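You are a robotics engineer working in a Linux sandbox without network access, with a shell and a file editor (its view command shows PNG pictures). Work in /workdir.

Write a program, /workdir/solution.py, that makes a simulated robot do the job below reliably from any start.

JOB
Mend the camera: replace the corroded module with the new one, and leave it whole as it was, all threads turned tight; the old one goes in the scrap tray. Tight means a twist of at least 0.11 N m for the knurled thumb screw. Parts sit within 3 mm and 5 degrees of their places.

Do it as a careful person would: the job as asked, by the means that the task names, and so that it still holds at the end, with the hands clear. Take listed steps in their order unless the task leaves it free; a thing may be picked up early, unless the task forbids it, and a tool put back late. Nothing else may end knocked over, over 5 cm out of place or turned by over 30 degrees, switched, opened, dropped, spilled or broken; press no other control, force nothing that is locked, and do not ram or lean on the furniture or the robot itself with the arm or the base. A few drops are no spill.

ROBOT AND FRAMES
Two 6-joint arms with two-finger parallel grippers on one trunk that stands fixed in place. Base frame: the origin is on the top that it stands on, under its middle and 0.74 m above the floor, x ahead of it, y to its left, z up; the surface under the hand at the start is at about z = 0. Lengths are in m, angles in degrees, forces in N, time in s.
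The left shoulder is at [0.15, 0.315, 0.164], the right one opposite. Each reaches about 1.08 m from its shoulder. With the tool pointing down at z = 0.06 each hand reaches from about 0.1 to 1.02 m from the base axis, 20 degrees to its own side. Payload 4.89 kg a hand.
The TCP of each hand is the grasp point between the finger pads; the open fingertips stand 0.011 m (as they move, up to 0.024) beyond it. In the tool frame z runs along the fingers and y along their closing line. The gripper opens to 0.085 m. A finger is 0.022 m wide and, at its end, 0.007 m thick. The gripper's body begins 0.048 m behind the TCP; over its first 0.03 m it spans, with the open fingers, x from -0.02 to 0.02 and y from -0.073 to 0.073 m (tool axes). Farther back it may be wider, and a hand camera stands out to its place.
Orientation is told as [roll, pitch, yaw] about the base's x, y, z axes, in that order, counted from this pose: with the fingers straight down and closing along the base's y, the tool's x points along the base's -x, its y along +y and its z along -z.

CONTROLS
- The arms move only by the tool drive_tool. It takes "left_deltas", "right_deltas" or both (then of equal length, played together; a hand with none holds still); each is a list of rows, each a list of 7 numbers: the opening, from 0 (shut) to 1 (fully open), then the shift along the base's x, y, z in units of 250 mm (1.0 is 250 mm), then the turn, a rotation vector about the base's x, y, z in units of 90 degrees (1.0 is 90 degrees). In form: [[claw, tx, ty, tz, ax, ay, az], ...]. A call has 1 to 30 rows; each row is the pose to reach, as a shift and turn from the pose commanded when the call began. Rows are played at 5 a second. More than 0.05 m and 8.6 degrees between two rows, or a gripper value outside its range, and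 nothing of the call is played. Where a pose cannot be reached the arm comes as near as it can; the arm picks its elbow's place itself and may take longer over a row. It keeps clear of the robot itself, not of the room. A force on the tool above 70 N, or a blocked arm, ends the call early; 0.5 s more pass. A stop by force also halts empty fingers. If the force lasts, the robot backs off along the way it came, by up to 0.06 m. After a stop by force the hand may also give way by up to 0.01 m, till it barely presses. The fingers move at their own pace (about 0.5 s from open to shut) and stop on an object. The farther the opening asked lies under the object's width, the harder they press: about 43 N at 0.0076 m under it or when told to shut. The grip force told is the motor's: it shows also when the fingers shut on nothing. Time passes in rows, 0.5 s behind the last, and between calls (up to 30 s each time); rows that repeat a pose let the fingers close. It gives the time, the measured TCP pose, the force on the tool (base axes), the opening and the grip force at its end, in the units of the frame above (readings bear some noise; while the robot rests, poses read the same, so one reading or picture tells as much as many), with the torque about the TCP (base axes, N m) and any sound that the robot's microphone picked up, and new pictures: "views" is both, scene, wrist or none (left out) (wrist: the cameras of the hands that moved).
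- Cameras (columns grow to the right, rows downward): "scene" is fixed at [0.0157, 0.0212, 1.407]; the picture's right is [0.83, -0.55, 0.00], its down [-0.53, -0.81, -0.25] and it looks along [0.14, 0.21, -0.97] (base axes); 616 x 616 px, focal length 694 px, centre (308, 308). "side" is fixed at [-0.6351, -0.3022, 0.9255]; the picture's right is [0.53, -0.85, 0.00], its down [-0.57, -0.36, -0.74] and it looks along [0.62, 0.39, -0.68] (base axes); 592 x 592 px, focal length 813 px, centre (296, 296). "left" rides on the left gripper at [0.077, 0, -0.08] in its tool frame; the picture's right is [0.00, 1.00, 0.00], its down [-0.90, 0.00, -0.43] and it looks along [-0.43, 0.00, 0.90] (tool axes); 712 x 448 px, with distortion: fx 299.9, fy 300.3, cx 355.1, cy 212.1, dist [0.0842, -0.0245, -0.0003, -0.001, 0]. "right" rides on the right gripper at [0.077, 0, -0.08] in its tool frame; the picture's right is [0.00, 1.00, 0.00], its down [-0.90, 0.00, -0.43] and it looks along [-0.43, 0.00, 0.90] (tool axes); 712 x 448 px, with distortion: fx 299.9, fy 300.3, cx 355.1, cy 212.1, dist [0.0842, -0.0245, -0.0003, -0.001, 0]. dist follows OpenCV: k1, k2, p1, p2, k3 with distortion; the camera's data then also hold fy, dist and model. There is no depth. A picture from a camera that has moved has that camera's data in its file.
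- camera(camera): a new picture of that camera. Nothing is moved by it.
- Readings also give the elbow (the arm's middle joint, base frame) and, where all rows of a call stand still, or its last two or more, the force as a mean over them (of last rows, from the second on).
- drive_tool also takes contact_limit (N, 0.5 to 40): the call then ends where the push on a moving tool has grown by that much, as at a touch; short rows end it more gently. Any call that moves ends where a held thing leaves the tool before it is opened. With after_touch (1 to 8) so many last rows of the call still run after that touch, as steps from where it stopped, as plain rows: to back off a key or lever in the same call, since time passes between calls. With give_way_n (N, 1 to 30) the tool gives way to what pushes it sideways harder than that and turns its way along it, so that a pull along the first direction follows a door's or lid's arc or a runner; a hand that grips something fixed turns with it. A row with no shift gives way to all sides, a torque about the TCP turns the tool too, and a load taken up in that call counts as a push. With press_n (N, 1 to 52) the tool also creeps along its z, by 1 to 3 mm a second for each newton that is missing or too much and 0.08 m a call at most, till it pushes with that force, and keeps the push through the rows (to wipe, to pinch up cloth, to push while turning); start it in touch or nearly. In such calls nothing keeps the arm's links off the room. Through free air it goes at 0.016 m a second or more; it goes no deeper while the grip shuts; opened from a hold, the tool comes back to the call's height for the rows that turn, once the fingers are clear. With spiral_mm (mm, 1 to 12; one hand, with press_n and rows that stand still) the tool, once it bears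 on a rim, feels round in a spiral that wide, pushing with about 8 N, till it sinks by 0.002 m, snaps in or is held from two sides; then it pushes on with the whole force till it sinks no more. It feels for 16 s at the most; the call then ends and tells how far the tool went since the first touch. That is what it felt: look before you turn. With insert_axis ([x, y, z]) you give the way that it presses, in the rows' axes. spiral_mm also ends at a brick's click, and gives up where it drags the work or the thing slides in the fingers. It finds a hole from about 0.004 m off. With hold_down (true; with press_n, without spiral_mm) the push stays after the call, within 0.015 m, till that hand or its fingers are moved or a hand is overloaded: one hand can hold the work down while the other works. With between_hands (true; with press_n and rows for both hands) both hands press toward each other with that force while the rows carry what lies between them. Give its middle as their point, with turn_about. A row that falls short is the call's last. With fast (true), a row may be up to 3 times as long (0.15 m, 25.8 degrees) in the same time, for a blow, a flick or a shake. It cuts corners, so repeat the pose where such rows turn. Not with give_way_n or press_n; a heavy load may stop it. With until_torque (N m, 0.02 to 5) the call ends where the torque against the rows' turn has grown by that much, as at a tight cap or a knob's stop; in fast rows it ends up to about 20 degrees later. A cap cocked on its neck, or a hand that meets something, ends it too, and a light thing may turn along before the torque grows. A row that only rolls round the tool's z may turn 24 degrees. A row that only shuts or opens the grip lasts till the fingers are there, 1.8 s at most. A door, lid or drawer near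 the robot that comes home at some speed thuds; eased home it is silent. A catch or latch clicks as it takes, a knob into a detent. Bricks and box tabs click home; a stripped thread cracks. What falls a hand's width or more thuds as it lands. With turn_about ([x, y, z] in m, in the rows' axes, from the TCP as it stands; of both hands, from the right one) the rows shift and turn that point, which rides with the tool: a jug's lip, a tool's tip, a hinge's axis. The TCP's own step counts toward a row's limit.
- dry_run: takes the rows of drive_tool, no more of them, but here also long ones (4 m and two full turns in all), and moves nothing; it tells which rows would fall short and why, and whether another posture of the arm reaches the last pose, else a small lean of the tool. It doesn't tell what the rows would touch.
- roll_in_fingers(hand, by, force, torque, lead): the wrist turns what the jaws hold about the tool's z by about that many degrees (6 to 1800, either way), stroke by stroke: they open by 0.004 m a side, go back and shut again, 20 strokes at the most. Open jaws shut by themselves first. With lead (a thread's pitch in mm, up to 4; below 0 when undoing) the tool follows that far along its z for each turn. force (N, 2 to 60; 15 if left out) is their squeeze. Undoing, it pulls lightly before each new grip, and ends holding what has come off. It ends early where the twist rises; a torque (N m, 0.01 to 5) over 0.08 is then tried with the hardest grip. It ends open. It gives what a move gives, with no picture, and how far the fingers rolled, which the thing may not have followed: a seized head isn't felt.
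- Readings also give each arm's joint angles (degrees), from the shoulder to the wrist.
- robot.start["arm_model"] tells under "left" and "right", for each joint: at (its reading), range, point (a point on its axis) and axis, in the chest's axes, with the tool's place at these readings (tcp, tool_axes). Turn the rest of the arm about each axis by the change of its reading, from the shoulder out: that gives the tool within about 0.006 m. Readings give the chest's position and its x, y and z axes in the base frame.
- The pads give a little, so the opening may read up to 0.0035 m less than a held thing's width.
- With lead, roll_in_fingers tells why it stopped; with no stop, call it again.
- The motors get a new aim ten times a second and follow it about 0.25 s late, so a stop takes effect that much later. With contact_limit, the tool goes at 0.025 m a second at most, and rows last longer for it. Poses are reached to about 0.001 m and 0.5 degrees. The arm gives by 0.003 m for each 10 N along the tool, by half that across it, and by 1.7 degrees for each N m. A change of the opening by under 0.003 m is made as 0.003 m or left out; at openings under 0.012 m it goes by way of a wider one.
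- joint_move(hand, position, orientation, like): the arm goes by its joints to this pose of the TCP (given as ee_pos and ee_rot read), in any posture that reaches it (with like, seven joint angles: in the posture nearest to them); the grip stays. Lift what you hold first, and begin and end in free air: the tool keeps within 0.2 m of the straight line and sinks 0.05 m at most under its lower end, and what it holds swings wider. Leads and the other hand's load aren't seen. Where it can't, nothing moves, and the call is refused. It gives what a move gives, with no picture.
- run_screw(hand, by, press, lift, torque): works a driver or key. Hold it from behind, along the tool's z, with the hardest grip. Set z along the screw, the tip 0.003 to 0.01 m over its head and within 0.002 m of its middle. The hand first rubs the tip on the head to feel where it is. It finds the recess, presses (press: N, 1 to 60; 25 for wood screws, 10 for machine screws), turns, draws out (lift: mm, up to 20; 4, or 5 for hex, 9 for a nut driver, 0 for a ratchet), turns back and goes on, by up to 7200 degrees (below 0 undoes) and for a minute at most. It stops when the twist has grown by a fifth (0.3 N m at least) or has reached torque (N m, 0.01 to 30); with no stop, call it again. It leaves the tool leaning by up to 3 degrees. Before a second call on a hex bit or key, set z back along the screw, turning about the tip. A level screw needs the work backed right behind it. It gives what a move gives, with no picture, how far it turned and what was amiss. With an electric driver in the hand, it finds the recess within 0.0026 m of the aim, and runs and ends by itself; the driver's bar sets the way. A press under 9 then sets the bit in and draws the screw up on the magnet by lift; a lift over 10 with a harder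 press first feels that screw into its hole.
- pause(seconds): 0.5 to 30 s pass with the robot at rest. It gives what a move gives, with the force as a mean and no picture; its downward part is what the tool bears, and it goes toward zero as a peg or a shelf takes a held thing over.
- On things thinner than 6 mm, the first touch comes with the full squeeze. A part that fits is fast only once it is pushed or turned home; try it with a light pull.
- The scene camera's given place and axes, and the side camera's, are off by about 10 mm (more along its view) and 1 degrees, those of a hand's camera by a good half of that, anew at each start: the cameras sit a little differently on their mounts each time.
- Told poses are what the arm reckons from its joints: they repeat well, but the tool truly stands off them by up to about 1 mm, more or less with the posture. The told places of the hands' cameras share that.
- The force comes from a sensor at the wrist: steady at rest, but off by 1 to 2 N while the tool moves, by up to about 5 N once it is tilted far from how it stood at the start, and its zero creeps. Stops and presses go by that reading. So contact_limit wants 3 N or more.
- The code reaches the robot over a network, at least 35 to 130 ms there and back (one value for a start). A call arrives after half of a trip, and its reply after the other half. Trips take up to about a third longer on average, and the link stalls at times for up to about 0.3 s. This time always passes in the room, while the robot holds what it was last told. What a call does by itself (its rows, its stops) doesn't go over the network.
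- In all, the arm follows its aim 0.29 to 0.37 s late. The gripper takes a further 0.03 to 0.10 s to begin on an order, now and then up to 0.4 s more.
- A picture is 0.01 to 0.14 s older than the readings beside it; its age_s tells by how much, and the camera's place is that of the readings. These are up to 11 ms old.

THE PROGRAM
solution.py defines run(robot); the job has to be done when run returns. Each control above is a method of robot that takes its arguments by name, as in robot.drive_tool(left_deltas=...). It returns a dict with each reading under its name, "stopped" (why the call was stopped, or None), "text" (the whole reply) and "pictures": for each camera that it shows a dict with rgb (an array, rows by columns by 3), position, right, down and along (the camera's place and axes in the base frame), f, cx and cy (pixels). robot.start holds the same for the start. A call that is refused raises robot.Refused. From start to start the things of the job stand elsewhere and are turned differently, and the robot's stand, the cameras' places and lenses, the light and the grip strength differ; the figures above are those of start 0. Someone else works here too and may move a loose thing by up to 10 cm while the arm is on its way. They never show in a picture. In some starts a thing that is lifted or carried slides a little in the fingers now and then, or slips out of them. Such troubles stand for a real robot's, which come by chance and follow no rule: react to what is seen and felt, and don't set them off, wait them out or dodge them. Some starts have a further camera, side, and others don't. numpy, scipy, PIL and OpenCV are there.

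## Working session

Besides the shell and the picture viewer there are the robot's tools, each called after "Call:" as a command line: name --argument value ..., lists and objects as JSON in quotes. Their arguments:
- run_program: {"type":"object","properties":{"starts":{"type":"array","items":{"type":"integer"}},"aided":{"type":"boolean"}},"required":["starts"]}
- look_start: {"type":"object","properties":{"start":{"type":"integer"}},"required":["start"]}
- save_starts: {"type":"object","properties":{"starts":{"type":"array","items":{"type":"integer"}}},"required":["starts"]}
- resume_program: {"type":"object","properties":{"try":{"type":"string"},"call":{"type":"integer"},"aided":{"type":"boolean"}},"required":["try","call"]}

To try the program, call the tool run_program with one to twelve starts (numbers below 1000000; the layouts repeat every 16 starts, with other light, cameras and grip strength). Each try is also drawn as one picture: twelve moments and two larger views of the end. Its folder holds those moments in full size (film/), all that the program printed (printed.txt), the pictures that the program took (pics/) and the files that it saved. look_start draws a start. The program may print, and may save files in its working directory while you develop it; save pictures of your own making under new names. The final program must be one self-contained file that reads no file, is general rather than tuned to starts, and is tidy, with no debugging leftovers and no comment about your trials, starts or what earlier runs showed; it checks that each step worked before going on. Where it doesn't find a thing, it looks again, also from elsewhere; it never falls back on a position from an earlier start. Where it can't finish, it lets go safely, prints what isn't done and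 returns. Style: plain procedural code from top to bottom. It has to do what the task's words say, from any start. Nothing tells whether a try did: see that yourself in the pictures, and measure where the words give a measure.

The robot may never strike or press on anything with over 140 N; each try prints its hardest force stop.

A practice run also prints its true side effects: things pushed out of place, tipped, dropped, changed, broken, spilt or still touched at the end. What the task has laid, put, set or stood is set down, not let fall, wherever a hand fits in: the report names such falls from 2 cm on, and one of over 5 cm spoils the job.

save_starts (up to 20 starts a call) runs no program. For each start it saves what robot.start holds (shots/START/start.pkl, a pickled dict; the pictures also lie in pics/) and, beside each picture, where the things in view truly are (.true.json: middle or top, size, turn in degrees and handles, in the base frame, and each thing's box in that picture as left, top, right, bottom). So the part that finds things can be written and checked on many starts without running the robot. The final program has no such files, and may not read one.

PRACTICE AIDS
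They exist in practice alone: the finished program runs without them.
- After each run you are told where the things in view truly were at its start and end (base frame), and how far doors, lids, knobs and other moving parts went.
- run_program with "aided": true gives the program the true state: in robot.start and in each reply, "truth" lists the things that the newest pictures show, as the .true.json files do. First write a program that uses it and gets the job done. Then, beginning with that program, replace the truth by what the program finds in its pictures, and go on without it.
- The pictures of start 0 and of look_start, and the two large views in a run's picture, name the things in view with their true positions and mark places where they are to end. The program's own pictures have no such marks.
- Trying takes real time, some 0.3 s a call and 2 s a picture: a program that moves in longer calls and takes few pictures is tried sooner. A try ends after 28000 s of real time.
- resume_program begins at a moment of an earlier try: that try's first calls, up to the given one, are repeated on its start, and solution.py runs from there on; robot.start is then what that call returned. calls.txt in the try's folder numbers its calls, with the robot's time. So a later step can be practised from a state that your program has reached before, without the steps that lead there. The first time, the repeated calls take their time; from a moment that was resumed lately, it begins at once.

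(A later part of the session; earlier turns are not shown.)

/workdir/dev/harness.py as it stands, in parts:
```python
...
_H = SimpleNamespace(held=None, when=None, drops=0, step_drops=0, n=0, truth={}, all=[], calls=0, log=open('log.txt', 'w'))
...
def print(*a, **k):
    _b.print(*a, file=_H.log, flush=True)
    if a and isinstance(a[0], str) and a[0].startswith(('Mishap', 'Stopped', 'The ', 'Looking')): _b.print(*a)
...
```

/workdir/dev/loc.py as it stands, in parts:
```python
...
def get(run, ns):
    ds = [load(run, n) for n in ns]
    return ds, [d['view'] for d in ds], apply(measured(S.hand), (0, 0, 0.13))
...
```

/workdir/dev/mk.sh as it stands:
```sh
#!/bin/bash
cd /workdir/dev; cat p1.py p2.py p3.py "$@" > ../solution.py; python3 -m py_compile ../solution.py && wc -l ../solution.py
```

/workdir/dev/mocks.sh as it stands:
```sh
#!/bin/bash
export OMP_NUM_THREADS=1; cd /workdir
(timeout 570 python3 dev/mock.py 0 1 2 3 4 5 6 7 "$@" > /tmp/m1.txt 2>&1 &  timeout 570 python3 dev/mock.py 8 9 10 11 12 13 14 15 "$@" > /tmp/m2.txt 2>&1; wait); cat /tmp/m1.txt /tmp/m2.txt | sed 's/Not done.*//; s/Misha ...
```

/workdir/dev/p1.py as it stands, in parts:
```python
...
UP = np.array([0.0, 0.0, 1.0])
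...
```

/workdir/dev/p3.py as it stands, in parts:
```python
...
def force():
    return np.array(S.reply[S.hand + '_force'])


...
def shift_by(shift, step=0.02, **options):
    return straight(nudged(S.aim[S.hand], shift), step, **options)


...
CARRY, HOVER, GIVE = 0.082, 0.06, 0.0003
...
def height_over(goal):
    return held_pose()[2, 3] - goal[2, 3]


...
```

```bash
cd /workdir && cat dev/harness.py && cat dev/mock.py && cat dev/res.py && cat dev/drops.py
```

```text
# ======== practice harness (never part of the final file)
import pickle as _pk, time as _tm, traceback as _tb
_DROPS = {}
_H = SimpleNamespace(held=None, when=None, drops=0, step_drops=0, n=0, truth={}, all=[], calls=0, log=open('log.txt', 'w'))
import builtins as _b
def print(*a, **k):
    _b.print(*a, file=_H.log, flush=True)
    if a and isinstance(a[0], str) and a[0].startswith(('Mishap', 'Stopped', 'The ', 'Looking')): _b.print(*a)
def _fmt(T):
    return '%s z(%s) y%.1f' % (np.round(T[:3, 3] * 1000, 1), np.round(T[:3, 2], 3), yaw_of(T))
class _Proxy:
    def __init__(s, r): s.r = r; s.start = r.start; s.Refused = r.Refused
    def camera(s, camera):
        r = s.r.camera(camera=camera); _H.n += 1; _H.calls += 1
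        _H.truth = {}; _H.all = r.get('truth') or []
        for t in r.get('truth') or []: _H.truth.setdefault(t['name'], t)
        st = {k: v for k, v in vars(S).items() if k not in ('robot', 'first_views', 'reply', 'held')}
        st['held'] = dict(vars(S.held)) if S.held else None
        st['reply'] = {k: v for k, v in S.reply.items() if k not in ('pictures', 'truth')}
        who = [f.name for f in _tb.extract_stack() if f.name not in ('wrap', '<lambda>')][-6:-2]
        _pk.dump(dict(pic=r['pictures'][camera], cam=camera, S=st, truth=r.get('truth'), who=who), open('v%03d.pkl' % _H.n, 'wb'))
        print('  c%d pic v%03d' % (_H.calls, _H.n), camera, who[-2:])
        return r
    def drive_tool(s, **k):
        h = S.hand; names = [f.name for f in _tb.extract_stack()]
        if S.held is not None and S.held is not _H.held:
            _H.held = S.held; _H.when = _H.rng.choice(['lift', 'go', 'lower'], p=[.35, .4, .25]) if _H.rng.random() < _DROPS.get(S.held.name, 0) and _H.drops < _DROPS.get('most', 4) and _H.step_drops < 1 else None
        stage = 'lift' if names[-5:-3] == ['pick', 'straight'] else 'go' if 'carry_to' in names else 'lower' if 'lower' in names else None
        if S.held is not None and _H.when and stage == _H.when:
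            rows = k[h + '_deltas']; at = int(_H.rng.integers(max(len(rows) - 1, 1))); grip = rows[0][0]; _H.when = None; _H.drops += 1; _H.step_drops += 1
            k[h + '_deltas'] = [list(x) if i < at else [min((S.held.width + 0.007) / OPEN, 1)] + list(x[1:]) for i, x in enumerate(rows[:at + 2])]
            s.r.drive_tool(**k); _H.calls += 1
            r = s.r.drive_tool(**{h + '_deltas': [[grip, 0, 0, 0, 0, 0, 0]] * 2}); r = dict(r); r['stopped'] = 'emulated'
            _b.print('  DROP', S.held.name, stage); print('  DROP', S.held.name, stage, at, len(rows), 'board xyz', np.round((inv(S.things['board']) @ pose(r[h + '_ee_pos']))[:3, 3] * 1000))
        else: r = s.r.drive_tool(**k)
        _H.calls += 1
        std = ('t:', 'left_', 'right_', 'chest', 'left joints', 'right joints', 'stops so far')
        ex = [l.split('; the commanded')[0][:230] for l in r['text'].split('\n') if not l.startswith(std)]
        who = [f.name for f in _tb.extract_stack() if f.name not in ('play', 'follow', 'drive_tool', 'wrap')][-3:]
        print('   c%d %.0f %s' % (_H.calls, r['t'], h[0]), '>'.join(who), len(k[h + '_deltas']), r[h + '_ee_pos'], r[h + '_ee_rot'], 'F', r[h + '_force'], 'Tz', r[h + '_torque'][2], 'w', r[h + '_gripper_width'], ' | '.join(ex))
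        return r
_NAMES = {'cover': ('dome cover', 0.0275), 'shroud': ('lens shroud', 0.018), 'ring': ('infrared lamp ring', 0.005), 'old module': ('corroded module', 0), 'new module': ('new module', 0), 'tray': ('scrap', 0.004), 'leaflet': ('leaflet', 0.133), **{n: ('knurled thumb screw', 0.0005) for n in SCREWS}}
def _err(name, T):
    t = min([t for t in _H.all if t['name'] == _NAMES[name][0]], key=lambda t: norm(T[:3, 3] - t.get('centre', t.get('top'))), default=None)
    if not t: return 'no truth'
    return 'err %s truth %s yaw %s tilt %s' % (np.round((apply(T, (0, 0, _NAMES[name][1])) - t.get('centre', t.get('top'))) * 1000, 1), t.get('centre'), t['yaw'], t.get('tilt'))
def _watch(name, after):
    f = globals()[name]
    def wrap(*a, **k):
        t = _tm.process_time(); r = f(*a, **k); after(r, a, _tm.process_time() - t); return r
    globals()[name] = wrap
_watch('fitted', lambda r, a, t: print('  FIT', a[0], 'like %.2f' % r[0], _fmt(r[1]), 'moved', np.round(difference(a[2], r[1])[0] * 1000, 1), np.round(difference(a[2], r[1])[1], 1), _err(a[0], r[1])))
_watch('refine', lambda r, a, t: len(a) > 4 and a[4] and print('  CAL', len(a[0]), 'share %.2f' % r[1], _fmt(r[0]), [np.round(x * k, 2) for x, k in zip(difference(np.eye(4), S.mount.get(S.hand, np.eye(4))), (1000, 1))], _err('cover', r[0] @ pose((0, 0, .034))), '%.1fs' % t))
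_watch('survey_table', lambda r, a, t: print('  TABLE', '%.1fs' % t, *['\n     %s %s %s' % (n, _fmt(S.things[n]), _err(n, S.things[n])) for n in ('leaflet', 'tray', 'new module') if n in S.things]))
_watch('plan', lambda r, a, t: print('  PLAN none') if r is None else print('  PLAN', a, r[0], 'lean', r[1].lean, 'w', r[1].width, r[3], 'board xy', np.round((inv(S.things['board']) @ r[2])[:3, 3] * 1000), '%.1fs' % t))
_watch('locate', lambda r, a, t: print('  LOCATE none') if r[1] is None else print('  LOCATE', a[0], 'sure %.2f' % r[0], _fmt(r[1]), 'tilt %.0f' % np.degrees(np.arccos(np.clip(r[1][2, 2], -1, 1))), 'board', np.round((inv(S.things['board']) @ r[1])[:3, 3] * 1000), _err(a[0], r[1]), '%.1fs' % t))
_check_hold = check_hold
def check_hold(view, finely):
    before = held_pose(); _check_hold(view, finely); d = difference(before, held_pose())
    print('  HOLD', S.held.name, finely, 'traced' * S.held.traced, np.round(d[0] * 1000, 1), np.round(d[1], 1), 'was', _err(S.held.name, before).split(' truth')[0], 'now', _err(S.held.name, held_pose()), 'own yaw %.1f' % yaw_of(held_pose()))
_watch('ease_in', lambda r, a, t: print('  EASED %.1f' % (r * 1000)))
_watch('plug_in', lambda r, a, t: print('  PLUGGED %.1f' % (r * 1000)))
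_watch('press_cover', lambda r, a, t: print('  PRESSED %.1f' % (1000 * apply(measured(S.hand), (0, 0, fingertips(opening())))[2] - 42)))
_watch('route', lambda r, a, t: t > 1 and print('  ROUTE', len(r), '%.1fs' % t))
_watch('feel_screw', lambda r, a, t: print('  FELT', _fmt(S.things['board'])))
_watch('swing_round', lambda r, a, t: print('  SWING', r[0], len(r[1])))
_run, _attempt, _job, _begin = run, attempt, job, begin
_H.step = 0
def attempt(action, *a):
    r = _attempt(action, *a); _H.step += 1; _H.step_drops = 0
    st = {k: v for k, v in vars(S).items() if k not in ('robot', 'first_views', 'reply')}
    _pk.dump((st, _H.step, _H.calls, _H.n), open('s%02d.pkl' % _H.step, 'wb')); print('  STEP', _H.step, 'call', _H.calls)
    return r
def job():
    return _job()[_H.step:]
def begin(robot):
    if '_RESUME' not in globals(): return _begin(robot)
    import base64, zlib
    st, _H.step, _H.calls, _H.n = min((_pk.loads(zlib.decompress(base64.b64decode(x))) for x in _RESUME), key=lambda e: sum(norm(e[0]['aim'][h][:3, 3] - robot.start[h + '_ee_pos']) for h in SIDES))
    robot.start.setdefault('pictures', {})
    vars(S).update(_DEFAULTS); vars(S).update(st); S.robot, S.reply = robot, robot.start
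_DEFAULTS = {'bad_grips': [], 'snapped': False, 'rocked': False, 'traced': {}}
def run(robot):
    _H.rng = np.random.default_rng(int(robot.start['pictures']['scene']['rgb'].sum()) if robot.start.get('pictures') else 1)
    _run(_Proxy(robot))
"""A kinematic stand-in for the robot, to try the program's logic offline.  mock.py START.. [slip=K] [move=K] [seed=N] [-v]"""
import sys, pickle, json, time, traceback
SRC = ''.join(open('/workdir/dev/p%d.py' % k).read() for k in (1, 2, 3))
exec(SRC)
np.set_printoptions(precision=3, suppress=True, linewidth=200)
RGB = {'table': (85, 105, 128), 'wood': (190, 150, 90), 'white': (190, 188, 180), 'dark': (42, 42, 40), 'metal': (160, 160, 160), 'steel': (150, 150, 148), 'green': (20, 75, 35), 'red': (160, 45, 45), 'rust': (110, 70, 35), 'any': (170, 165, 150), 'hollow': (16, 16, 15), None: (120, 120, 122)}
def layout(s):
    d = pickle.load(open('/workdir/shots/%d/start.pkl' % s, 'rb')); T = {}
    for c in d['pictures']:
        for t in json.load(open('/workdir/shots/%d/pics/000_%s.true.json' % (s, c)))['things']: T[t['name']] = t
    T.setdefault('leaflet', dict(centre=[-0.31, -0.02, 0], yaw=105))
    return d, T
class Refused(Exception): pass
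class Mock:
    Refused = Refused
    def __init__(s, n, o):
        d, T = layout(n); s.d, s.o, s.rng = d, o, np.random.default_rng(o.get('seed', 0) + n)
        flat = lambda t, z=0: pose((*t.get('centre', t.get('top'))[:2], z), t['yaw'])
        B = flat(T['dome cover']); s.B = B
        if (inv(B) @ flat(T['leaflet']))[1, 3] < 0: B = s.B = B @ pose(yaw=180)
        s.W = {k: B for k in ('table', 'board', 'holders', 'wall')}
        s.W.update({k: B @ pose((SCREWS.get(k, 0), 0, z)) for k, z in SEATS.items()})
        s.W.update({'tray': flat(T['scrap']), 'leaflet': flat(T['leaflet']), 'new module': flat(T['new module'], 0.015) @ pose(pitch=90), 'stand': np.eye(4)})
        if o.get('flip'): s.W['new module'] = s.W['new module'] @ pose(yaw=90)
        s.cmd = {h: pose(d[h + '_ee_pos'], *d[h + '_ee_rot'][::-1]) @ FINGERS_DOWN for h in SIDES}
        s.act = dict(s.cmd); s.w = {h: OPEN for h in SIDES}; s.held = None; s.und = {x: 0.0 for x in SCREWS}
        s.t = 0; s.calls = 0; s.F = np.zeros(3); s.Tz = 0; s.screw = None; s.picks = 0; s.warn = {}; s.plug = True; s.carried = 0; s.looks = 0
        s.start = dict(d); s.start['pictures'] = {c: d['pictures'][c] for c in d['pictures'] if c in ('scene', 'side')}
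    def note(s, *a):
        if s.o.get('v'): print('    [mock]', *a)
    def reply(s, stopped=None, text=''):
        r = dict(t=s.t, stopped=stopped, text=text + "on the row's line" * (stopped == 'touch'))
        for h in SIDES:
            T = s.act[h] @ inv(FINGERS_DOWN); r[h + '_ee_pos'] = T[:3, 3].tolist(); r[h + '_ee_rot'] = Rotation.from_matrix(T[:3, :3]).as_euler('xyz', degrees=True).tolist()
            r[h + '_force'] = s.F.tolist(); r[h + '_torque'] = [0, 0, s.Tz]; r[h + '_gripper_width'] = s.w[h]; r[h + '_joint angles'] = s.d[h + '_joint angles']
        return r
    def floor(s, name, T):
        p = (inv(s.B) @ T)[:3, 3]; low = corners_of(name, T)[:, 2].min() - T[2, 3]
        if name in SCREWS and T[2, 2] > 0.99:
            if np.hypot(p[0] - SCREWS[name], p[1]) < 0.002: return 0.042 + PITCH * max(s.und[name], 0) / 360
            if np.hypot(p[0] + 0.21 - 0.025 * np.sign(SCREWS[name]), p[1] + 0.033) < 0.002: return 0.018
        if np.hypot(*p[:2]) < 0.004 and T[2, 2] > 0.99:
            if name in MODULES and abs(wrapped(yaw_of(T) - yaw_of(s.B), 180)) > 8: return SEATS[name] + 0.008
            return SEATS[name]
        if abs(p[0]) < 0.1 and abs(p[1]) < 0.065: return 0.066 - low
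        q = (inv(s.W['tray']) @ T)[:3, 3]
        for k in ('cover', 'shroud', 'ring', 'new module', 'old module'):
            if k != name and norm((s.W[k] - T)[:2, 3]) < 0.03: return corners_of(k, s.W[k])[:, 2].max() - low
        return (0.004 if abs(q[0]) < 0.05 and abs(q[1]) < 0.035 else 0.025 if abs(q[0]) < 0.08 and abs(q[1]) < 0.065 else 0) - low
    def rest(s, name):
        T = s.W[name]; fall = T[2, 3] - s.floor(name, T); s.W[name] = nudged(T, -fall * UP)
        if fall > 0.02: s.warn['fall ' + name] = round(fall, 3)
    def spot(s, name, T, r):
        for _ in range(300):
            a = s.rng.uniform(0, 6.28); N = nudged(T, np.array([np.cos(a), np.sin(a), 0]) * s.rng.uniform(0.2, 1) * r * (1 + _ / 50), UP * s.rng.uniform(-1, 1) * s.o.get('turn', 0))
            N[2, 3] -= corners_of(name, N)[:, 2].min()
            P = corners_of(name, N) * (1, 1, 0) + 0.004 * UP
            if s.dist(np.c_[P, np.zeros(len(P))], (name, 'table')).min() > 0.012 and abs((inv(s.B) @ N)[1, 3] - 0.1) < 0.36: return N
        return T
    def dist(s, balls, skip):
        keep = S.things; S.things = {k: v for k, v in s.W.items() if k not in skip}; s.names = list(S.things)
        h = S.hand; room = surroundings(h); S.things = keep
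        return distances(room, balls) + room.berths[:, None]
    def fingers(s, h, w):
        T = s.act[h]
        if s.held and s.held[2] == h:
            if w > s.w[h]: name = s.held[0]; s.held = None; s.rest(name); s.note('released', name, (inv(s.B) @ s.W[name])[:3, 3])
            else: return
        s.screw = None
        if w < 0.016 and 'roll' in [f.name for f in traceback.extract_stack()] or 'undo_screw' in [f.name for f in traceback.extract_stack()] and w < 0.016:
            for x in SCREWS:
                if norm(apply(s.W[x], (0, 0, 0.0275)) - T[:3, 3]) < 0.007: s.screw, s.w[h] = x, 0.0165; return
        for name in SEATS:
            if norm((s.W[name] - T)[:3, 3]) < 0.06:
                for g in GRIPS[name]:
                    if w < g.width <= s.w[h] + 0.001 and close(s.W[name] @ g.tool, T, 0.006, 12):
                        s.w[h] = g.width; s.held = (name, inv(T) @ s.W[name], h); s.picks += 1; s.carried = 0; s.note('gripped', name); return
        s.w[h] = w
    def drive_tool(s, contact_limit=None, until_torque=None, press_n=None, spiral_mm=None, insert_axis=None, **k):
        (key, rows), = k.items(); h = key.split('_')[0]; T0, last = s.cmd[h], np.zeros(7); s.calls += 1; s.t += 0.6
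        if not 1 <= len(rows) <= 30: raise Refused('rows %d' % len(rows))
        for r in np.array(rows):
            step = (Rotation.from_rotvec(r[4:] * 90, degrees=True) * Rotation.from_rotvec(last[4:] * 90, degrees=True).inv()).as_rotvec(degrees=True)
            if not 0 <= r[0] <= 1 or norm(r[1:4] - last[1:4]) * 0.25 > 0.05 or norm(step) > (24 if norm(np.cross(step, T0[:3, 2])) < 0.5 else 8.6): raise Refused('row too long %s %s' % (r, last))
            last = r
        if s.o.get('move') == s.calls or s.o.get('moves') and s.rng.uniform() < s.o['moves'] / 1000:
            loose = [n for n in ('tray', 'new module', 'cover', 'shroud', 'ring', *SCREWS) if s.W[n][2, 3] < 0.022 and not (s.held and s.held[0] == n) and norm((s.W[n] - s.act[h])[:3, 3]) > 0.09
                     and not (n == 'tray' and norm((s.W[n] - s.W['old module'])[:2, 3]) < 0.06)]
            if loose: n = s.rng.choice(loose); s.W[n] = s.spot(n, s.W[n], 0.1); s.warn['moved %s %d' % (n, s.calls)] = 1; s.note('MOVED', n)
        if press_n:
            s.t += 12; name = s.held[0]; p = (inv(s.B) @ s.W[name])[:3, 3]
            return s.reply('spiral')
        for r in np.array(rows):
            s.t += 0.2; T = nudged(T0, r[1:4] * 0.25, r[4:] * 90); j = inverse(h, T)
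            if j is None: s.warn['unreachable'] = s.calls; return s.reply(None, 'out of reach')
            s.fingers(h, r[0] * OPEN); before = s.act[h]; s.cmd[h] = s.act[h] = T; s.F = np.zeros(3); s.Tz = 0
            if s.screw is not None:
                x = s.screw; s.und[x] = min(s.und[x] + difference(before, T)[1][2], 6.2 * 360); s.Tz = max(-s.und[x], 0) * 0.07 / 30; s.W[x] = s.B @ pose((SCREWS[x], 0, 0.042 + PITCH * max(s.und[x], 0) / 360))
                if s.und[x] < 6.1 * 360 and T[2, 3] > 0.0775 and contact_limit: return s.reply('touch')
                if until_torque and s.Tz > until_torque: return s.reply('torque')
            if s.held and s.held[2] == h:
                name = s.held[0]; P = T @ s.held[1]; z = s.floor(name, P); over = z - P[2, 3]
                fast = (name in MODULES and abs(s.W[name][2, 3] - 0.045) < 1e-4 and abs(z - 0.045) < 1e-4 and over > -0.005) or (name in SCREWS and s.und[name] < 6.1 * 360)
                if over > 0 or fast:
                    s.act[h] = nudged(T, over * UP); s.F = over * 3300 * UP; P = s.act[h] @ s.held[1]
                s.carried += norm((P - s.W[name])[:3, 3]); s.W[name] = P
                if contact_limit and abs(s.F[2]) > contact_limit: s.cmd[h] = nudged(s.act[h], -0.0005 * UP * np.sign(s.F[2])); s.F = np.sign(s.F) * 1.5; return s.reply('touch')
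                if abs(s.F[2]) > 70: s.warn['force'] = s.calls; s.cmd[h] = s.act[h]; return s.reply('force')
                if s.o.get('slip') == s.picks and s.carried > s.o.get('after', 150) / 1000 and not s.warn.get('slipped'):
                    s.warn['slipped'] = name; s.held = None; s.w[h] = r[0] * OPEN
                    R = resting(name, P, P[:3, 3] * (1, 1, 0), [0])[0] if name not in (*MODULES, *SCREWS) else pose(P[:3, 3], s.rng.uniform(0, 360)) @ RESTS[name][s.rng.integers(len(RESTS[name]))]
                    s.W[name] = s.spot(name, R, 0.04); s.note('SLIPPED', name)
                if s.o.get('slide') == s.picks and s.carried > 0.1 and not s.warn.get('slid'):
                    s.warn['slid'] = name; s.held = (name, pose((s.rng.choice([-1, 1]) * 0.006, 0, 0.003)) @ s.held[1], h)
            if not s.held and contact_limit and 0.06 < s.w[h] < 0.07 and close(s.W['cover'], s.B @ pose((0, 0, 0.034)), 0.004, 181) and apply(T, (0, 0, fingertips(s.w[h])))[2] < 0.0415: s.cmd[h] = s.act[h] = before; return s.reply('touch')
            balls = np.vstack(arm_balls(h, j, s.w[h])[3:])
            g = s.dist(balls, [s.held[0]] if s.held else []).min(1)
            for n, v in zip(s.names, g):
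                if v < -0.0025 and not (n in ('cover', *SCREWS) and s.w[h] < 0.04):
                    if contact_limit: s.cmd[h] = s.act[h] = before; return s.reply('touch')
                    s.warn['hit ' + n] = (s.calls, round(v, 3))
        return s.reply(None, 'snap' * bool(s.held and s.held[0] == 'new module' and abs(s.W['new module'][2, 3] - 0.045) < 1e-4 and s.F[2] > 0))
    def camera(s, camera):
        s.calls += 1; s.looks += 1; s.t += 0.1; p = dict(s.d['pictures'][camera]); p.pop('dist', None)
        if camera in SIDES:
            C = s.act[camera] @ np.array([[0, -0.9024, -0.431, 0.077], [1, 0, 0, 0], [0, -0.431, 0.9024, -0.08], [0, 0, 0, 1]])
            p.update(position=C[:3, 3], right=C[:3, 0], down=C[:3, 1], along=C[:3, 2])
        told = np.eye(4); told[:3] = np.c_[p['right'], p['down'], p['along'], p['position']]
        H, Wd = p['rgb'].shape[:2]; K = np.array([[2 * p['f'], 0, 2 * p['cx'] + 0.5], [0, 2 * p.get('fy', p['f']), 2 * p['cy'] + 0.5], [0, 0, 1]])
        v = SimpleNamespace(camera='x', told=told @ pose((0.004, -0.006, 0.005), 0.5, 0.4, -0.3), K=K, blank=np.zeros((2 * H, 2 * Wd), bool))
        im = np.full((2 * H, 2 * Wd, 3), 150, np.uint8)
        for n in sorted([k for k in s.W if k != 'wall'], key=lambda n: 1 if s.held and s.held[0] == n else 0.001 if n in ('leaflet', 'stand') else corners_of(n, s.W[n])[:, 2].max() - 0.02 * (n in MODULES)):
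            sh, box = paint(v, MODELS[n], s.W[n], 0); m = sh >= 0
            im[box][m] = np.array([RGB[x.colour] if n != 'ring' else [(16, 62, 28), (22, 80, 38), (25, 35, 40), (25, 35, 40)][k] for k, x in enumerate(MODELS[n])] + [(70, 88, 108)], np.uint8)[sh[m]]
            if n == 'ring' and apply(inv(s.W[n]), eye(v)[:3, 3])[2] > 0.01:
                for a in range(0, 360, 30):
                    sh, box = paint(v, [disc('any', 4, 9.6, 10.5, x=13, frame=pose(yaw=a))], s.W[n], 0); im[box][sh >= 0] = (120, 90, 130)
        p['rgb'] = cv2.resize(im, (Wd, H), interpolation=cv2.INTER_AREA)
        if s.o.get('save'): cv2.imwrite('/tmp/mock%03d.png' % s.looks, p['rgb'][..., ::-1])
        return dict(pictures={camera: p})
if __name__ == '__main__':
    o = {a.split('=')[0]: int(a.split('=')[1]) for a in sys.argv[1:] if '=' in a}; o['v'] = '-v' in sys.argv
    import builtins
    for n in [int(a) for a in sys.argv[1:] if a.isdigit()]:
        out = []
        def print(*a): out.append(' '.join(map(str, a))); o['v'] and builtins.print(*a)
        plans = []
        if '_plan' not in globals(): _plan = plan
        def plan(*a):
            r = _plan(*a); plans.append('%s:RAKE' % a[0][:3] if r is None else '%s:%s%d' % (a[0][:3], r[0][0], r[1].lean) + ('e' if r[1].width == 0.042 else '')); return r
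        if '_locate' not in globals(): _locate = locate
        def locate(name, *a):
            r = _locate(name, *a); d = difference(m.W[name], r[1] if r[1] is not None else np.eye(4))
            o['v'] and builtins.print('    LOCATE', name, '%.2f' % r[0], 'err', d[0] * 1000, d[1], 'true', (inv(m.B) @ m.W[name])[:3, 3]); return r
        if '_check_hold' not in globals(): _check_hold = check_hold
        def check_hold(view, finely):
            a = difference(m.W[S.held.name], held_pose()); _check_hold(view, finely); d = difference(m.W[S.held.name], held_pose())
            o['v'] and builtins.print('    HOLD', S.held.name, finely, 'err', a[0] * 1000, a[1], '->', d[0] * 1000, d[1])
        if '_fitted' not in globals(): _fitted = fitted
        def fitted(name, *a):
            r = _fitted(name, *a); d = difference(m.W[name], r[1])
            o['v'] and builtins.print('    FIT', name, '%.2f' % r[0], 'err', d[0] * 1000, d[1], 'pic', m.looks); return r
        vars(S).clear(); m = Mock(n, o); t = time.time()
        try: run(m)
        except Exception: out.append('CRASH ' + ' '.join(traceback.format_exc()[-400:].split()))
        ok = all(close(m.W[k], m.B @ pose((SCREWS.get(k, 0), 0, SEATS[k])), 0.004, 181) for k in SEATS if k != 'old module') and norm((m.W['tray'] - m.W['old module'])[:2, 3]) < 0.04 and max(m.und.values()) < -50 and not m.held
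        builtins.print(n, 'OK' if ok else 'FAIL', 't=%d calls=%d looks=%d cpu=%d' % (m.t, m.calls, m.looks, time.time() - t), ' '.join(p for p in plans if p[-2:] not in ('l0', 'r0') or p[4] != S.hands[0][0]), m.warn or '', *[l for l in out if not l.startswith(('Done', 'The '))], flush=True)
"""res.py RUN:STEP ... [extra.py]: build solution.py that goes on after that step; prints the calls to resume at"""
import sys, zlib, base64, pickle, os
L = []
for a in [a for a in sys.argv[1:] if ':' in a]:
    run, step = a.split(':'); raw = open('/workdir/runs/%s/s%02d.pkl' % (run, int(step)), 'rb').read()
    L.append(base64.b64encode(zlib.compress(raw)).decode()); print(run, 'resume at call', pickle.loads(raw)[2])
open('/workdir/dev/_resume.py', 'w').write('_RESUME = %r\n' % L)
os.system('/workdir/dev/mk.sh harness.py _resume.py ' + ' '.join(a for a in sys.argv[1:] if ':' not in a))
_DROPS = {'cover': 0.25, 'shroud': 0.3, 'ring': 0.3, 'old module': 0.4, 'new module': 0.3, 'left thumb screw': 0.25, 'right thumb screw': 0.25, 'most': 4}
```

```bash
cd /workdir && W=200 dev/mocks.sh
```

```text
0 OK t=793 calls=408 looks=53 cpu=29 lef:l45 rig:l45 old:l45 new:l65 new:l7 lef:l45 rig:l45 {'hit board': (226, (-0.007))}
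1 OK t=797 calls=406 looks=57 cpu=33 lef:r45 rig:r45 new:r90 new:r45 new:r7 lef:r45 rig:r45 {'hit board': (229, (-0.007))}
2 OK t=1006 calls=494 looks=68 cpu=46 lef:l45 rig:l45 rin:l45 new:l55 new:l7 rin:r45 lef:l55 lef:l45 rig:l45 {'hit board': (258, (-0.007))}
3 OK t=816 calls=410 looks=57 cpu=33 lef:r45 rig:r45 new:r90e new:r45 new:r7 lef:r55 rig:r45 {'hit board': (230, (-0.007))}
4 OK t=771 calls=390 looks=53 cpu=28 lef:r45 rig:r45 new:r60 new:r7 lef:r45 rig:r45 {'hit board': (213, (-0.007))}
5 OK t=798 calls=406 looks=53 cpu=28 lef:r45 rig:r45 new:r45 new:r7 lef:r45 rig:r45 {'hit board': (222, (-0.007))}
6 OK t=815 calls=415 looks=53 cpu=29 lef:r45 rig:r45 new:r45 new:r7 lef:r45 rig:r45 {'hit board': (228, (-0.007))}
7 OK t=782 calls=390 looks=53 cpu=29 lef:r45 rig:r45 new:r60 new:r7 lef:r45 rig:r45 {'hit board': (212, (-0.007))}
8 OK t=807 calls=415 looks=57 cpu=33 lef:r45 rig:r45 new:r90e new:r45 new:r7 lef:r45 rig:r45 {'hit board': (234, (-0.007))}
9 OK t=791 calls=397 looks=53 cpu=28 lef:r45 rig:r45 new:r55 new:r7 lef:r45 rig:r45 {'hit board': (218, (-0.007))}
10 OK t=841 calls=432 looks=60 cpu=35 lef:r45 lef:r45 rig:r45 new:r90e new:r60 new:r7 lef:r45 rig:r45 {'force': 74, 'hit board': (253, (-0.007))} M:the right arm was held up on its way
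11 OK t=800 calls=410 looks=57 cpu=35 lef:l45 rig:l45 new:l90 new:l45 new:l7 lef:l45 rig:l45 {'hit board': (232, (-0.007))}
12 OK t=760 calls=389 looks=53 cpu=28 lef:l45 rig:l45 new:l60 new:l7 lef:l45 rig:l45 {'hit board': (211, (-0.007))}
13 OK t=806 calls=403 looks=57 cpu=33 lef:l45 rig:l55 new:l55 new:l7 lef:l45 rig:l55 {'hit board': (225, (-0.007))}
14 OK t=847 calls=436 looks=59 cpu=32 lef:r45 rig:r45 rig:r45 new:r60 new:r7 lef:r45 rig:r45 rig:r55 {'force': 319, 'hit board': (233, (-0.007))} M:the right arm was held up on its way M:the right arm
15 OK t=938 calls=485 looks=56 cpu=42 lef:r45 rig:r45 new:r45 lef:r45 rig:r45 {'hit board': (270, (-0.007))}
```

```bash
cd /workdir && ls -d runs/047* && cat > dev/x6.py <<'E'
_plug_in = plug_in
def plug_in(goal, idle):
    if getattr(_H, 'faked', False): return _plug_in(goal, idle)
    _H.faked = True
    for _ in range(30):
        load, height = force() - idle, height_over(goal)
        if height < -0.002 or load[2] > 5: break
        shift_by(load * (1, 1, 0) * GIVE / 3 - 0.0013 * UP)
    print('  FAKE stop at %.1f' % (height * 1000), load)
    return 0
_job2 = job
def job(): return _job2()[:3]
E
python3 dev/res.py 047_start175:9 047_start165:9 047_start163:9 047_start166:9 x6.py
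```

```text
runs/047_start114
runs/047_start119
runs/047_start160
runs/047_start161
runs/047_start163
runs/047_start164
runs/047_start165
runs/047_start166
runs/047_start167
runs/047_start170
runs/047_start174
runs/047_start175
2060 ../solution.py
047_start175 resume at call 225
047_start165 resume at call 180
047_start163 resume at call 178
047_start166 resume at call 182
```

Call:
resume_program --try "047_start175" --call 225 --aided true

```text
start 175: the program crashed; ended at 536 s after 0 calls; force stops 0; side effects: none; picture: runs/048_start175/film.png
truly, at the start (base frame, m): infrared lamp ring middle [0.032, -0.15, 0.053], turned 90.0 degrees; lens shroud middle [0.032, -0.15, 0.046], turned 90.0 degrees; dome cover middle [0.032, -0.15, 0.062], turned 90.0 degrees; new module middle [-0.063, 0.101, 0.015], turned 125.0 degrees; knurled thumb screw middle [0.032, -0.212, 0.043], turned 90.0 degrees; knurled thumb screw middle [0.032, -0.088, 0.043], turned 90.0 degrees; corroded module middle [0.032, -0.15, 0.045], turned 90.0 degrees; scrap top [0.206, -0.02, 0.004], turned 63.0 degrees; scrap tray middle [0.206, -0.02, 0.013], turned 63.0 degrees
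truly, at the end (base frame, m): infrared lamp ring middle [0.151, 0.117, 0.005], turned 45.0 degrees; lens shroud middle [-0.089, -0.202, 0.018], turned -180.0 degrees; dome cover middle [0.25, -0.242, 0.028], turned 45.0 degrees; new module middle [-0.063, 0.101, 0.015], turned 125.0 degrees; knurled thumb screw middle [0.151, -0.162, 0.008], turned -120.0 degrees; knurled thumb screw middle [0.21, -0.181, 0.008], turned 90.0 degrees; corroded module middle [0.207, -0.02, 0.025], turned 60.0 degrees; scrap top [0.207, -0.02, 0.004], turned 63.0 degrees; scrap tray middle [0.207, -0.02, 0.013], turned 63.0 degrees
Traceback (most recent call last):
  File "solution.py", line 2046, in run
    _H.rng = np.random.default_rng(int(robot.start['pictures']['scene']['rgb'].sum()) if robot.start.get('pictures') else 1)
                                       ~~~~~~~~~~~~~~~~~~~~~~~^^^^^^^^^
KeyError: 'scene'
```

```bash
cd /workdir && python3 - <<'E'
s=open('dev/harness.py').read()
s=s.replace("if robot.start.get('pictures') else 1)","if 'scene' in (robot.start.get('pictures') or {}) else 1)")
open('dev/harness.py','w').write(s)
E
tail -3 dev/harness.py; cat dev/x6.py; python3 dev/res.py 047_start175:9 047_start165:9 047_start163:9 047_start166:9 x6.py
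```

```text
def run(robot):
    _H.rng = np.random.default_rng(int(robot.start['pictures']['scene']['rgb'].sum()) if 'scene' in (robot.start.get('pictures') or {}) else 1)
    _run(_Proxy(robot))
_plug_in = plug_in
def plug_in(goal, idle):
    if getattr(_H, 'faked', False): return _plug_in(goal, idle)
    _H.faked = True
    for _ in range(30):
        load, height = force() - idle, height_over(goal)
        if height < -0.002 or load[2] > 5: break
        shift_by(load * (1, 1, 0) * GIVE / 3 - 0.0013 * UP)
    print('  FAKE stop at %.1f' % (height * 1000), load)
    return 0
_job2 = job
def job(): return _job2()[:3]
2060 ../solution.py
047_start175 resume at call 225
047_start165 resume at call 180
047_start163 resume at call 178
047_start166 resume at call 182
```

Call:
resume_program --try "047_start175" --call 225 --aided true

```text
start 175: the program ran to its end; ended at 874 s after 197 calls; force stops 0; side effects: none; picture: runs/049_start175/film.png
truly, at the start (base frame, m): infrared lamp ring middle [0.032, -0.15, 0.053], turned 90.0 degrees; lens shroud middle [0.032, -0.15, 0.046], turned 90.0 degrees; dome cover middle [0.032, -0.15, 0.062], turned 90.0 degrees; new module middle [-0.063, 0.101, 0.015], turned 125.0 degrees; knurled thumb screw middle [0.032, -0.212, 0.043], turned 90.0 degrees; knurled thumb screw middle [0.032, -0.088, 0.043], turned 90.0 degrees; corroded module middle [0.032, -0.15, 0.045], turned 90.0 degrees; scrap top [0.206, -0.02, 0.004], turned 63.0 degrees; scrap tray middle [0.206, -0.02, 0.013], turned 63.0 degrees
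truly, at the end (base frame, m): infrared lamp ring middle [0.032, -0.15, 0.053], turned 90.0 degrees; lens shroud middle [0.032, -0.15, 0.046], turned 91.0 degrees; dome cover middle [0.25, -0.242, 0.028], turned 45.0 degrees; new module middle [0.032, -0.15, 0.045], turned 90.0 degrees; knurled thumb screw middle [0.151, -0.162, 0.008], turned -120.0 degrees; knurled thumb screw middle [0.21, -0.181, 0.008], turned 90.0 degrees; corroded module middle [0.207, -0.02, 0.025], turned 60.0 degrees; scrap top [0.207, -0.02, 0.004], turned 63.0 degrees; scrap tray middle [0.207, -0.02, 0.013], turned 63.0 degrees; leaflet middle [-0.27, -0.062, 0.133], turned 101.0 degrees
Mishap: the plug of the new module does not go home
The camera is mended.
```

```bash
cd /workdir && cat dev/log.sh; grep -n "FAKE" runs/049_start175/log.txt; awk '/FAKE/{f=1} f' runs/049_start175/log.txt | cut -c1-230 | head -70
```

```text
#!/bin/bash
# log.sh RUN FROMSTEP TOSTEP : compact log between steps
awk -v a="$2" -v b="$3" '/STEP/{s=$2} (s+0>=a && s+0<b)' /workdir/runs/$1/log.txt | sed -E 's/ head pan,tilt: \[[^]]*\]( \|)?//; s/stopped in row ([0-9]+) \((left|right) hand\): the force on the tool changed.*/TOUCH r\1/; s/; the commanded pose.*//; s/attempt>//; s/shift_by>straight/shift/; s/, /,/g; s/the (left|right) tool went since the first touch/went/; s/ \((left|right) hand\)//' | cut -c1-${4:-210}
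54:  FAKE stop at 4.8 [-0.2 -1.9  6.6]
  FAKE stop at 4.8 [-0.2 -1.9  6.6]
   c269 630 r put_in>let_go>set_fingers 3 [0.0319, -0.149, 0.0657] [-0.1, 0.0, 0.2] F [0.1, 0.2, 0.2] Tz 0.0 w 0.0386 
   c270 631 r put_in>draw_back>straight 4 [0.0316, -0.1497, 0.1234] [0.0, 0.0, 0.2] F [-0.6, 0.3, -0.5] Tz -0.02 w 0.0386 
   c271 632 r put_in>press_module>go 2 [0.0317, -0.1493, 0.1322] [0.0, 0.0, -0.3] F [-0.2, 0.3, -1.2] Tz 0.0 w 0.0187 
   c272 636 r put_in>press_module>straight 22 [0.0319, -0.1491, 0.0949] [-0.1, 0.0, -0.3] F [0.1, 0.4, -0.4] Tz 0.02 w 0.0187 stopped in row 15 (right hand): the force on the tool changed by as much as was asked
   c273 637 r press_module>draw_back>straight 4 [0.0318, -0.1494, 0.1547] [0.0, 0.0, -0.3] F [0.0, 1.6, -0.7] Tz 0.0 w 0.0187 
Mishap: the plug of the new module does not go home
   c274 639 r attempt>recover>set_fingers 3 [0.0319, -0.1494, 0.1546] [0.0, 0.0, 0.2] F [-0.1, 1.3, -0.7] Tz 0.0 w 0.0269 
   c275 640 r recover>shift_by>straight 2 [0.0319, -0.1494, 0.1546] [0.0, 0.0, 0.2] F [0.0, 1.0, -1.1] Tz 0.0 w 0.0269 
   c276 642 r look_again>look_at>go 4 [0.0322, -0.1493, 0.2207] [0.0, -0.1, 0.2] F [0.3, 1.1, -0.6] Tz -0.01 w 0.085 
  c277 pic v033 right ['look_again', 'look_at']
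  FIT new module like 0.00 [  33.3 -152.1   51. ] z([0. 0. 1.]) y-177.5 moved [ 1.5 -2.7  0. ] [0.  0.  2.5] err [1.3 6.9 2. ] truth [0.032, -0.159, 0.049] yaw -90.0 tilt 27
  FIT new module like 0.80 [  -5.9 -148.9   15. ] z([-0.976 -0.219  0.   ]) y-167.3 moved [ 2.2 -2.6  0. ] [-0.   0.   4.1] err [-37.9  10.1 -34. ] truth [0.032, -0.159, 0.049] yaw -90.0 tilt 27
  FIT new module like 0.43 [108.4  84.2  15. ] z([-0.998  0.055  0.   ]) y176.9 moved [7.2 3.1 0. ] [-0.  -0.  -3.1] err [ 76.4 243.2 -34. ] truth [0.032, -0.159, 0.049] yaw -90.0 tilt 27
  FIT new module like 0.51 [  77.5 -134.    21. ] z([0. 0. 1.]) y-0.2 moved [-2.1 -1.5  0. ] [0.  0.  2.3] err [ 45.5  25.  -28. ] truth [0.032, -0.159, 0.049] yaw -90.0 tilt 27
   c278 644 r examine>look_at>go 3 [0.0313, -0.1497, 0.1602] [0.0, 0.0, -0.3] F [0.2, 0.9, -0.3] Tz 0.01 w 0.085 
  c279 pic v034 right ['examine', 'look_at']
   c280 649 r examine>look_at>go 21 [0.0592, -0.1508, 0.1519] [12.3, -2.0, 109.5] F [-1.3, 0.9, -1.0] Tz 0.05 w 0.085 
   c281 652 r examine>look_at>go 15 [0.0766, -0.149, 0.1519] [0.0, -19.7, 180.0] F [-1.7, 0.9, -1.2] Tz 0.06 w 0.085 
  c282 pic v035 right ['examine', 'look_at']
   c283 656 r examine>look_at>go 11 [0.0629, -0.1178, 0.1524] [0.1, -20.1, -135.0] F [-1.9, 0.9, -0.1] Tz 0.09 w 0.085 
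  c284 pic v036 right ['examine', 'look_at']
  LOCATE new module sure 0.77 [  33.  -159.3   49.2] z([-0.012 -0.431  0.902]) y78.9 tilt 26 board [-10.  -1.  49.] err [ 1.  -0.3  0.2] truth [0.032, -0.159, 0.049] yaw -90.0 tilt 27 3.3s
  PLAN ('new module', 'seat') right lean 45 w 0.013 stage board xy [ 288. -179.   21.] 2.0s
   c285 666 r attempt>bring>go 20 [0.0468, -0.135, 0.1415] [14.8, 13.3, 114.0] F [-1.8, 1.0, 0.4] Tz 0.1 w 0.0246 
   c286 668 r attempt>bring>go 7 [0.0428, -0.1395, 0.1383] [3.8, 19.4, 81.9] F [-2.0, 0.6, 0.5] Tz 0.08 w 0.0246 
   c287 669 r shift_part>pick>straight 3 [0.0376, -0.1524, 0.1027] [3.9, 19.6, 82.0] F [-2.8, 0.7, 0.3] Tz 0.14 w 0.0246 
   c288 672 r shift_part>pick>straight 9 [0.0353, -0.1596, 0.0827] [3.9, 19.6, 82.0] F [-2.2, 1.2, 0.5] Tz 0.1 w 0.0246 
   c289 673 r shift_part>pick>set_fingers 3 [0.0351, -0.1596, 0.0828] [4.0, 19.6, 82.0] F [-2.8, 1.2, 1.1] Tz 0.11 w 0.014 
   c290 676 r pick>shift_by>straight 10 [0.035, -0.1596, 0.0981] [3.9, 19.6, 82.0] F [-2.2, 0.6, -0.4] Tz 0.11 w 0.014 
   c291 677 r shift_part>pick>straight 3 [0.0349, -0.1597, 0.1376] [3.9, 19.6, 82.0] F [-2.7, 1.0, 0.1] Tz 0.12 w 0.014 
   c292 679 r shift_part>carry_to>go 2 [0.0351, -0.1598, 0.1577] [3.9, 19.6, 82.0] F [-2.2, 0.7, -0.3] Tz 0.11 w 0.014 
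   c293 683 r shift_part>carry_to>go 19 [0.2246, 0.1355, 0.1538] [0.3, 44.8, -10.8] F [-2.6, 0.9, -2.5] Tz 0.12 w 0.014 
   c294 684 r shift_part>carry_to>go 2 [0.2252, 0.1355, 0.1331] [0.3, 44.8, -10.7] F [-2.2, 1.3, -2.4] Tz 0.16 w 0.014 
  c295 pic v037 right ['bring', 'shift_part']
  HOLD new module False  [0. 0. 0.] [0. 0. 0.] was err [-0.8  0.3  0.6] now err [-0.8  0.3  0.6] truth [0.212, 0.138, 0.102] yaw 178.0 tilt 2 own yaw 169.1
   c296 688 r lower>shift_by>straight 14 [0.2246, 0.1356, 0.0695] [0.3, 44.8, -10.7] F [-2.3, 1.6, -1.9] Tz 0.15 w 0.014 
   c297 691 r lower>shift_by>straight 15 [0.2248, 0.1361, 0.0524] [0.3, 44.8, -10.7] F [-2.1, 1.0, -1.6] Tz 0.09 w 0.014 stopped in row 12 (right hand): the force on the tool changed by as much as was asked
   c298 692 r set_down>let_go>set_fingers 3 [0.2244, 0.135, 0.0523] [0.3, 45.3, -10.7] F [-3.0, 0.9, -1.4] Tz 0.09 w 0.0222 
   c299 694 r set_down>draw_back>straight 4 [0.2659, 0.1269, 0.0955] [0.0, 45.2, -11.1] F [-2.3, 1.3, -1.8] Tz 0.15 w 0.0222 
  c300 pic v038 right ['bring', 'shift_part']
  FIT new module like 0.82 [212.8 138.8  21. ] z([0. 0. 1.]) y178.2 moved [ 2.  -0.1  0. ] [0.  0.  9.3] err [ 0.8  0.8 -0. ] truth [0.212, 0.138, 0.021] yaw 178.0 tilt 0
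   c301 696 r look_again>look_at>go 6 [0.2686, 0.1396, 0.181] [-0.1, 20.1, -0.1] F [-1.3, 0.7, -1.2] Tz 0.03 w 0.085 
  c302 pic v039 right ['look_again', 'look_at']
  FIT new module like 0.82 [212.5 138.9  21. ] z([0. 0. 1.]) y173.6 moved [ 1.7 -0.1  0. ] [0.  0.  4.6] err [ 0.5  0.9 -0. ] truth [0.212, 0.138, 0.021] yaw 178.0 tilt 0
  PLAN ('new module', 'seat') right lean 0 w 0.03 seat board xy [ 0.  0. 45.] 0.2s
   c303 698 r attempt>bring>go 5 [0.2131, 0.1385, 0.0965] [0.1, -0.1, -6.5] F [0.3, 1.2, -0.7] Tz 0.03 w 0.0413 
  c304 pic v040 right ['bring', 'unmoved']
  FIT new module like 0.83 [212.4 138.7  21. ] z([0. 0. 1.]) y178.1 moved [-0.1 -0.2  0. ] [0.  0.  4.6] err [ 0.4  0.7 -0. ] truth [0.212, 0.138, 0.021] yaw 178.0 tilt 0
   c305 700 r shift_part>pick>straight 3 [0.2119, 0.1386, 0.0586] [0.1, -0.1, -1.9] F [-0.2, 1.5, 0.1] Tz 0.01 w 0.0413 
   c306 702 r shift_part>pick>straight 9 [0.2122, 0.1387, 0.0367] [0.1, -0.1, -1.9] F [-0.1, 1.2, 0.2] Tz 0.01 w 0.0413 
   c307 704 r shift_part>pick>set_fingers 3 [0.2122, 0.1387, 0.0368] [0.1, -0.1, -1.9] F [-0.7, 0.3, 0.5] Tz 0.01 w 0.03 
   c308 706 r pick>shift_by>straight 10 [0.2119, 0.1385, 0.052] [0.1, -0.1, -1.9] F [-0.1, 0.7, -1.2] Tz 0.01 w 0.03 
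   c309 708 r shift_part>pick>straight 5 [0.2122, 0.1385, 0.1184] [0.1, -0.1, -1.9] F [0.2, 0.5, -1.0] Tz -0.02 w 0.03 
   c310 713 r shift_part>carry_to>go 18 [0.0323, -0.1493, 0.1184] [0.1, 0.2, -90.0] F [0.0, 1.1, -1.2] Tz 0.02 w 0.03 
  c311 pic v041 right ['bring', 'shift_part']
  HOLD new module False  [0. 0. 0.] [0. 0. 0.] was err [ 0.3 -0.5 -0.4] now err [ 0.3 -0.5 -0.4] truth [0.032, -0.149, 0.103] yaw 90.0 tilt 0 own yaw 90.0
   c312 716 r lower>shift_by>straight 10 [0.0323, -0.1494, 0.0763] [0.1, 0.3, -90.0] F [-0.4, 1.5, -0.2] Tz 0.02 w 0.03 
   c313 718 r lower>shift_by>straight 13 [0.0317, -0.1492, 0.0666] [0.1, 0.3, -90.0] F [-0.4, 2.1, 0.2] Tz 0.02 w 0.03 stopped in row 8 (right hand): the force on the tool changed by as much as was asked
   c314 719 r ease_in>shift_by>straight 2 [0.0317, -0.1492, 0.0666] [0.1, 0.3, -90.0] F [-0.4, 2.0, -0.4] Tz 0.01 w 0.03 
   c315 720 r ease_in>shift_by>straight 6 [0.0317, -0.1491, 0.0666] [0.1, 0.2, -90.0] F [-0.7, 1.2, 0.6] Tz 0.01 w 0.03 stopped in row 4 (right hand): the force on the tool changed by as much as was asked
  EASED 5.8
   c316 721 r plug_in>shift_by>straight 2 [0.0317, -0.1491, 0.0666] [0.1, 0.2, -90.0] F [-0.5, 0.7, 2.7] Tz 0.02 w 0.03 
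   c317 722 r plug_in>shift_by>straight 2 [0.0317, -0.1491, 0.0666] [0.1, 0.2, -90.0] F [-0.9, -0.4, 5.9] Tz 0.02 w 0.03 
   c318 724 r plug_in>shift_by>straight 2 [0.0318, -0.1491, 0.0666] [0.0, 0.2, -90.0] F [-1.8, -1.8, 11.8] Tz 0.01 w 0.03 
   c319 725 r plug_in>shift_by>straight 2 [0.0318, -0.1492, 0.0666] [0.0, 0.2, -90.0] F [-1.5, -0.2, 14.1] Tz 0.02 w 0.03 
   c320 726 r plug_in>shift_by>straight 2 [0.0318, -0.1492, 0.0665] [0.0, 0.2, -90.0] F [-1.9, -1.0, 17.3] Tz 0.01 w 0.03 
   c321 727 r plug_in>shift_by>straight 2 [0.0318, -0.1492, 0.0665] [0.0, 0.2, -90.0] F [-2.2, -2.1, 20.4] Tz 0.02 w 0.03 
   c322 728 r plug_in>shift_by>straight 2 [0.0317, -0.1492, 0.0665] [0.2, 0.2, -90.0] F [0.7, -4.5, 26.6] Tz 0.01 w 0.03 
   c323 729 r plug_in>shift_by>straight 2 [0.032, -0.1497, 0.0658] [0.1, 0.3, -90.0] F [-1.5, -3.4, 28.3] Tz 0.03 w 0.03 
```

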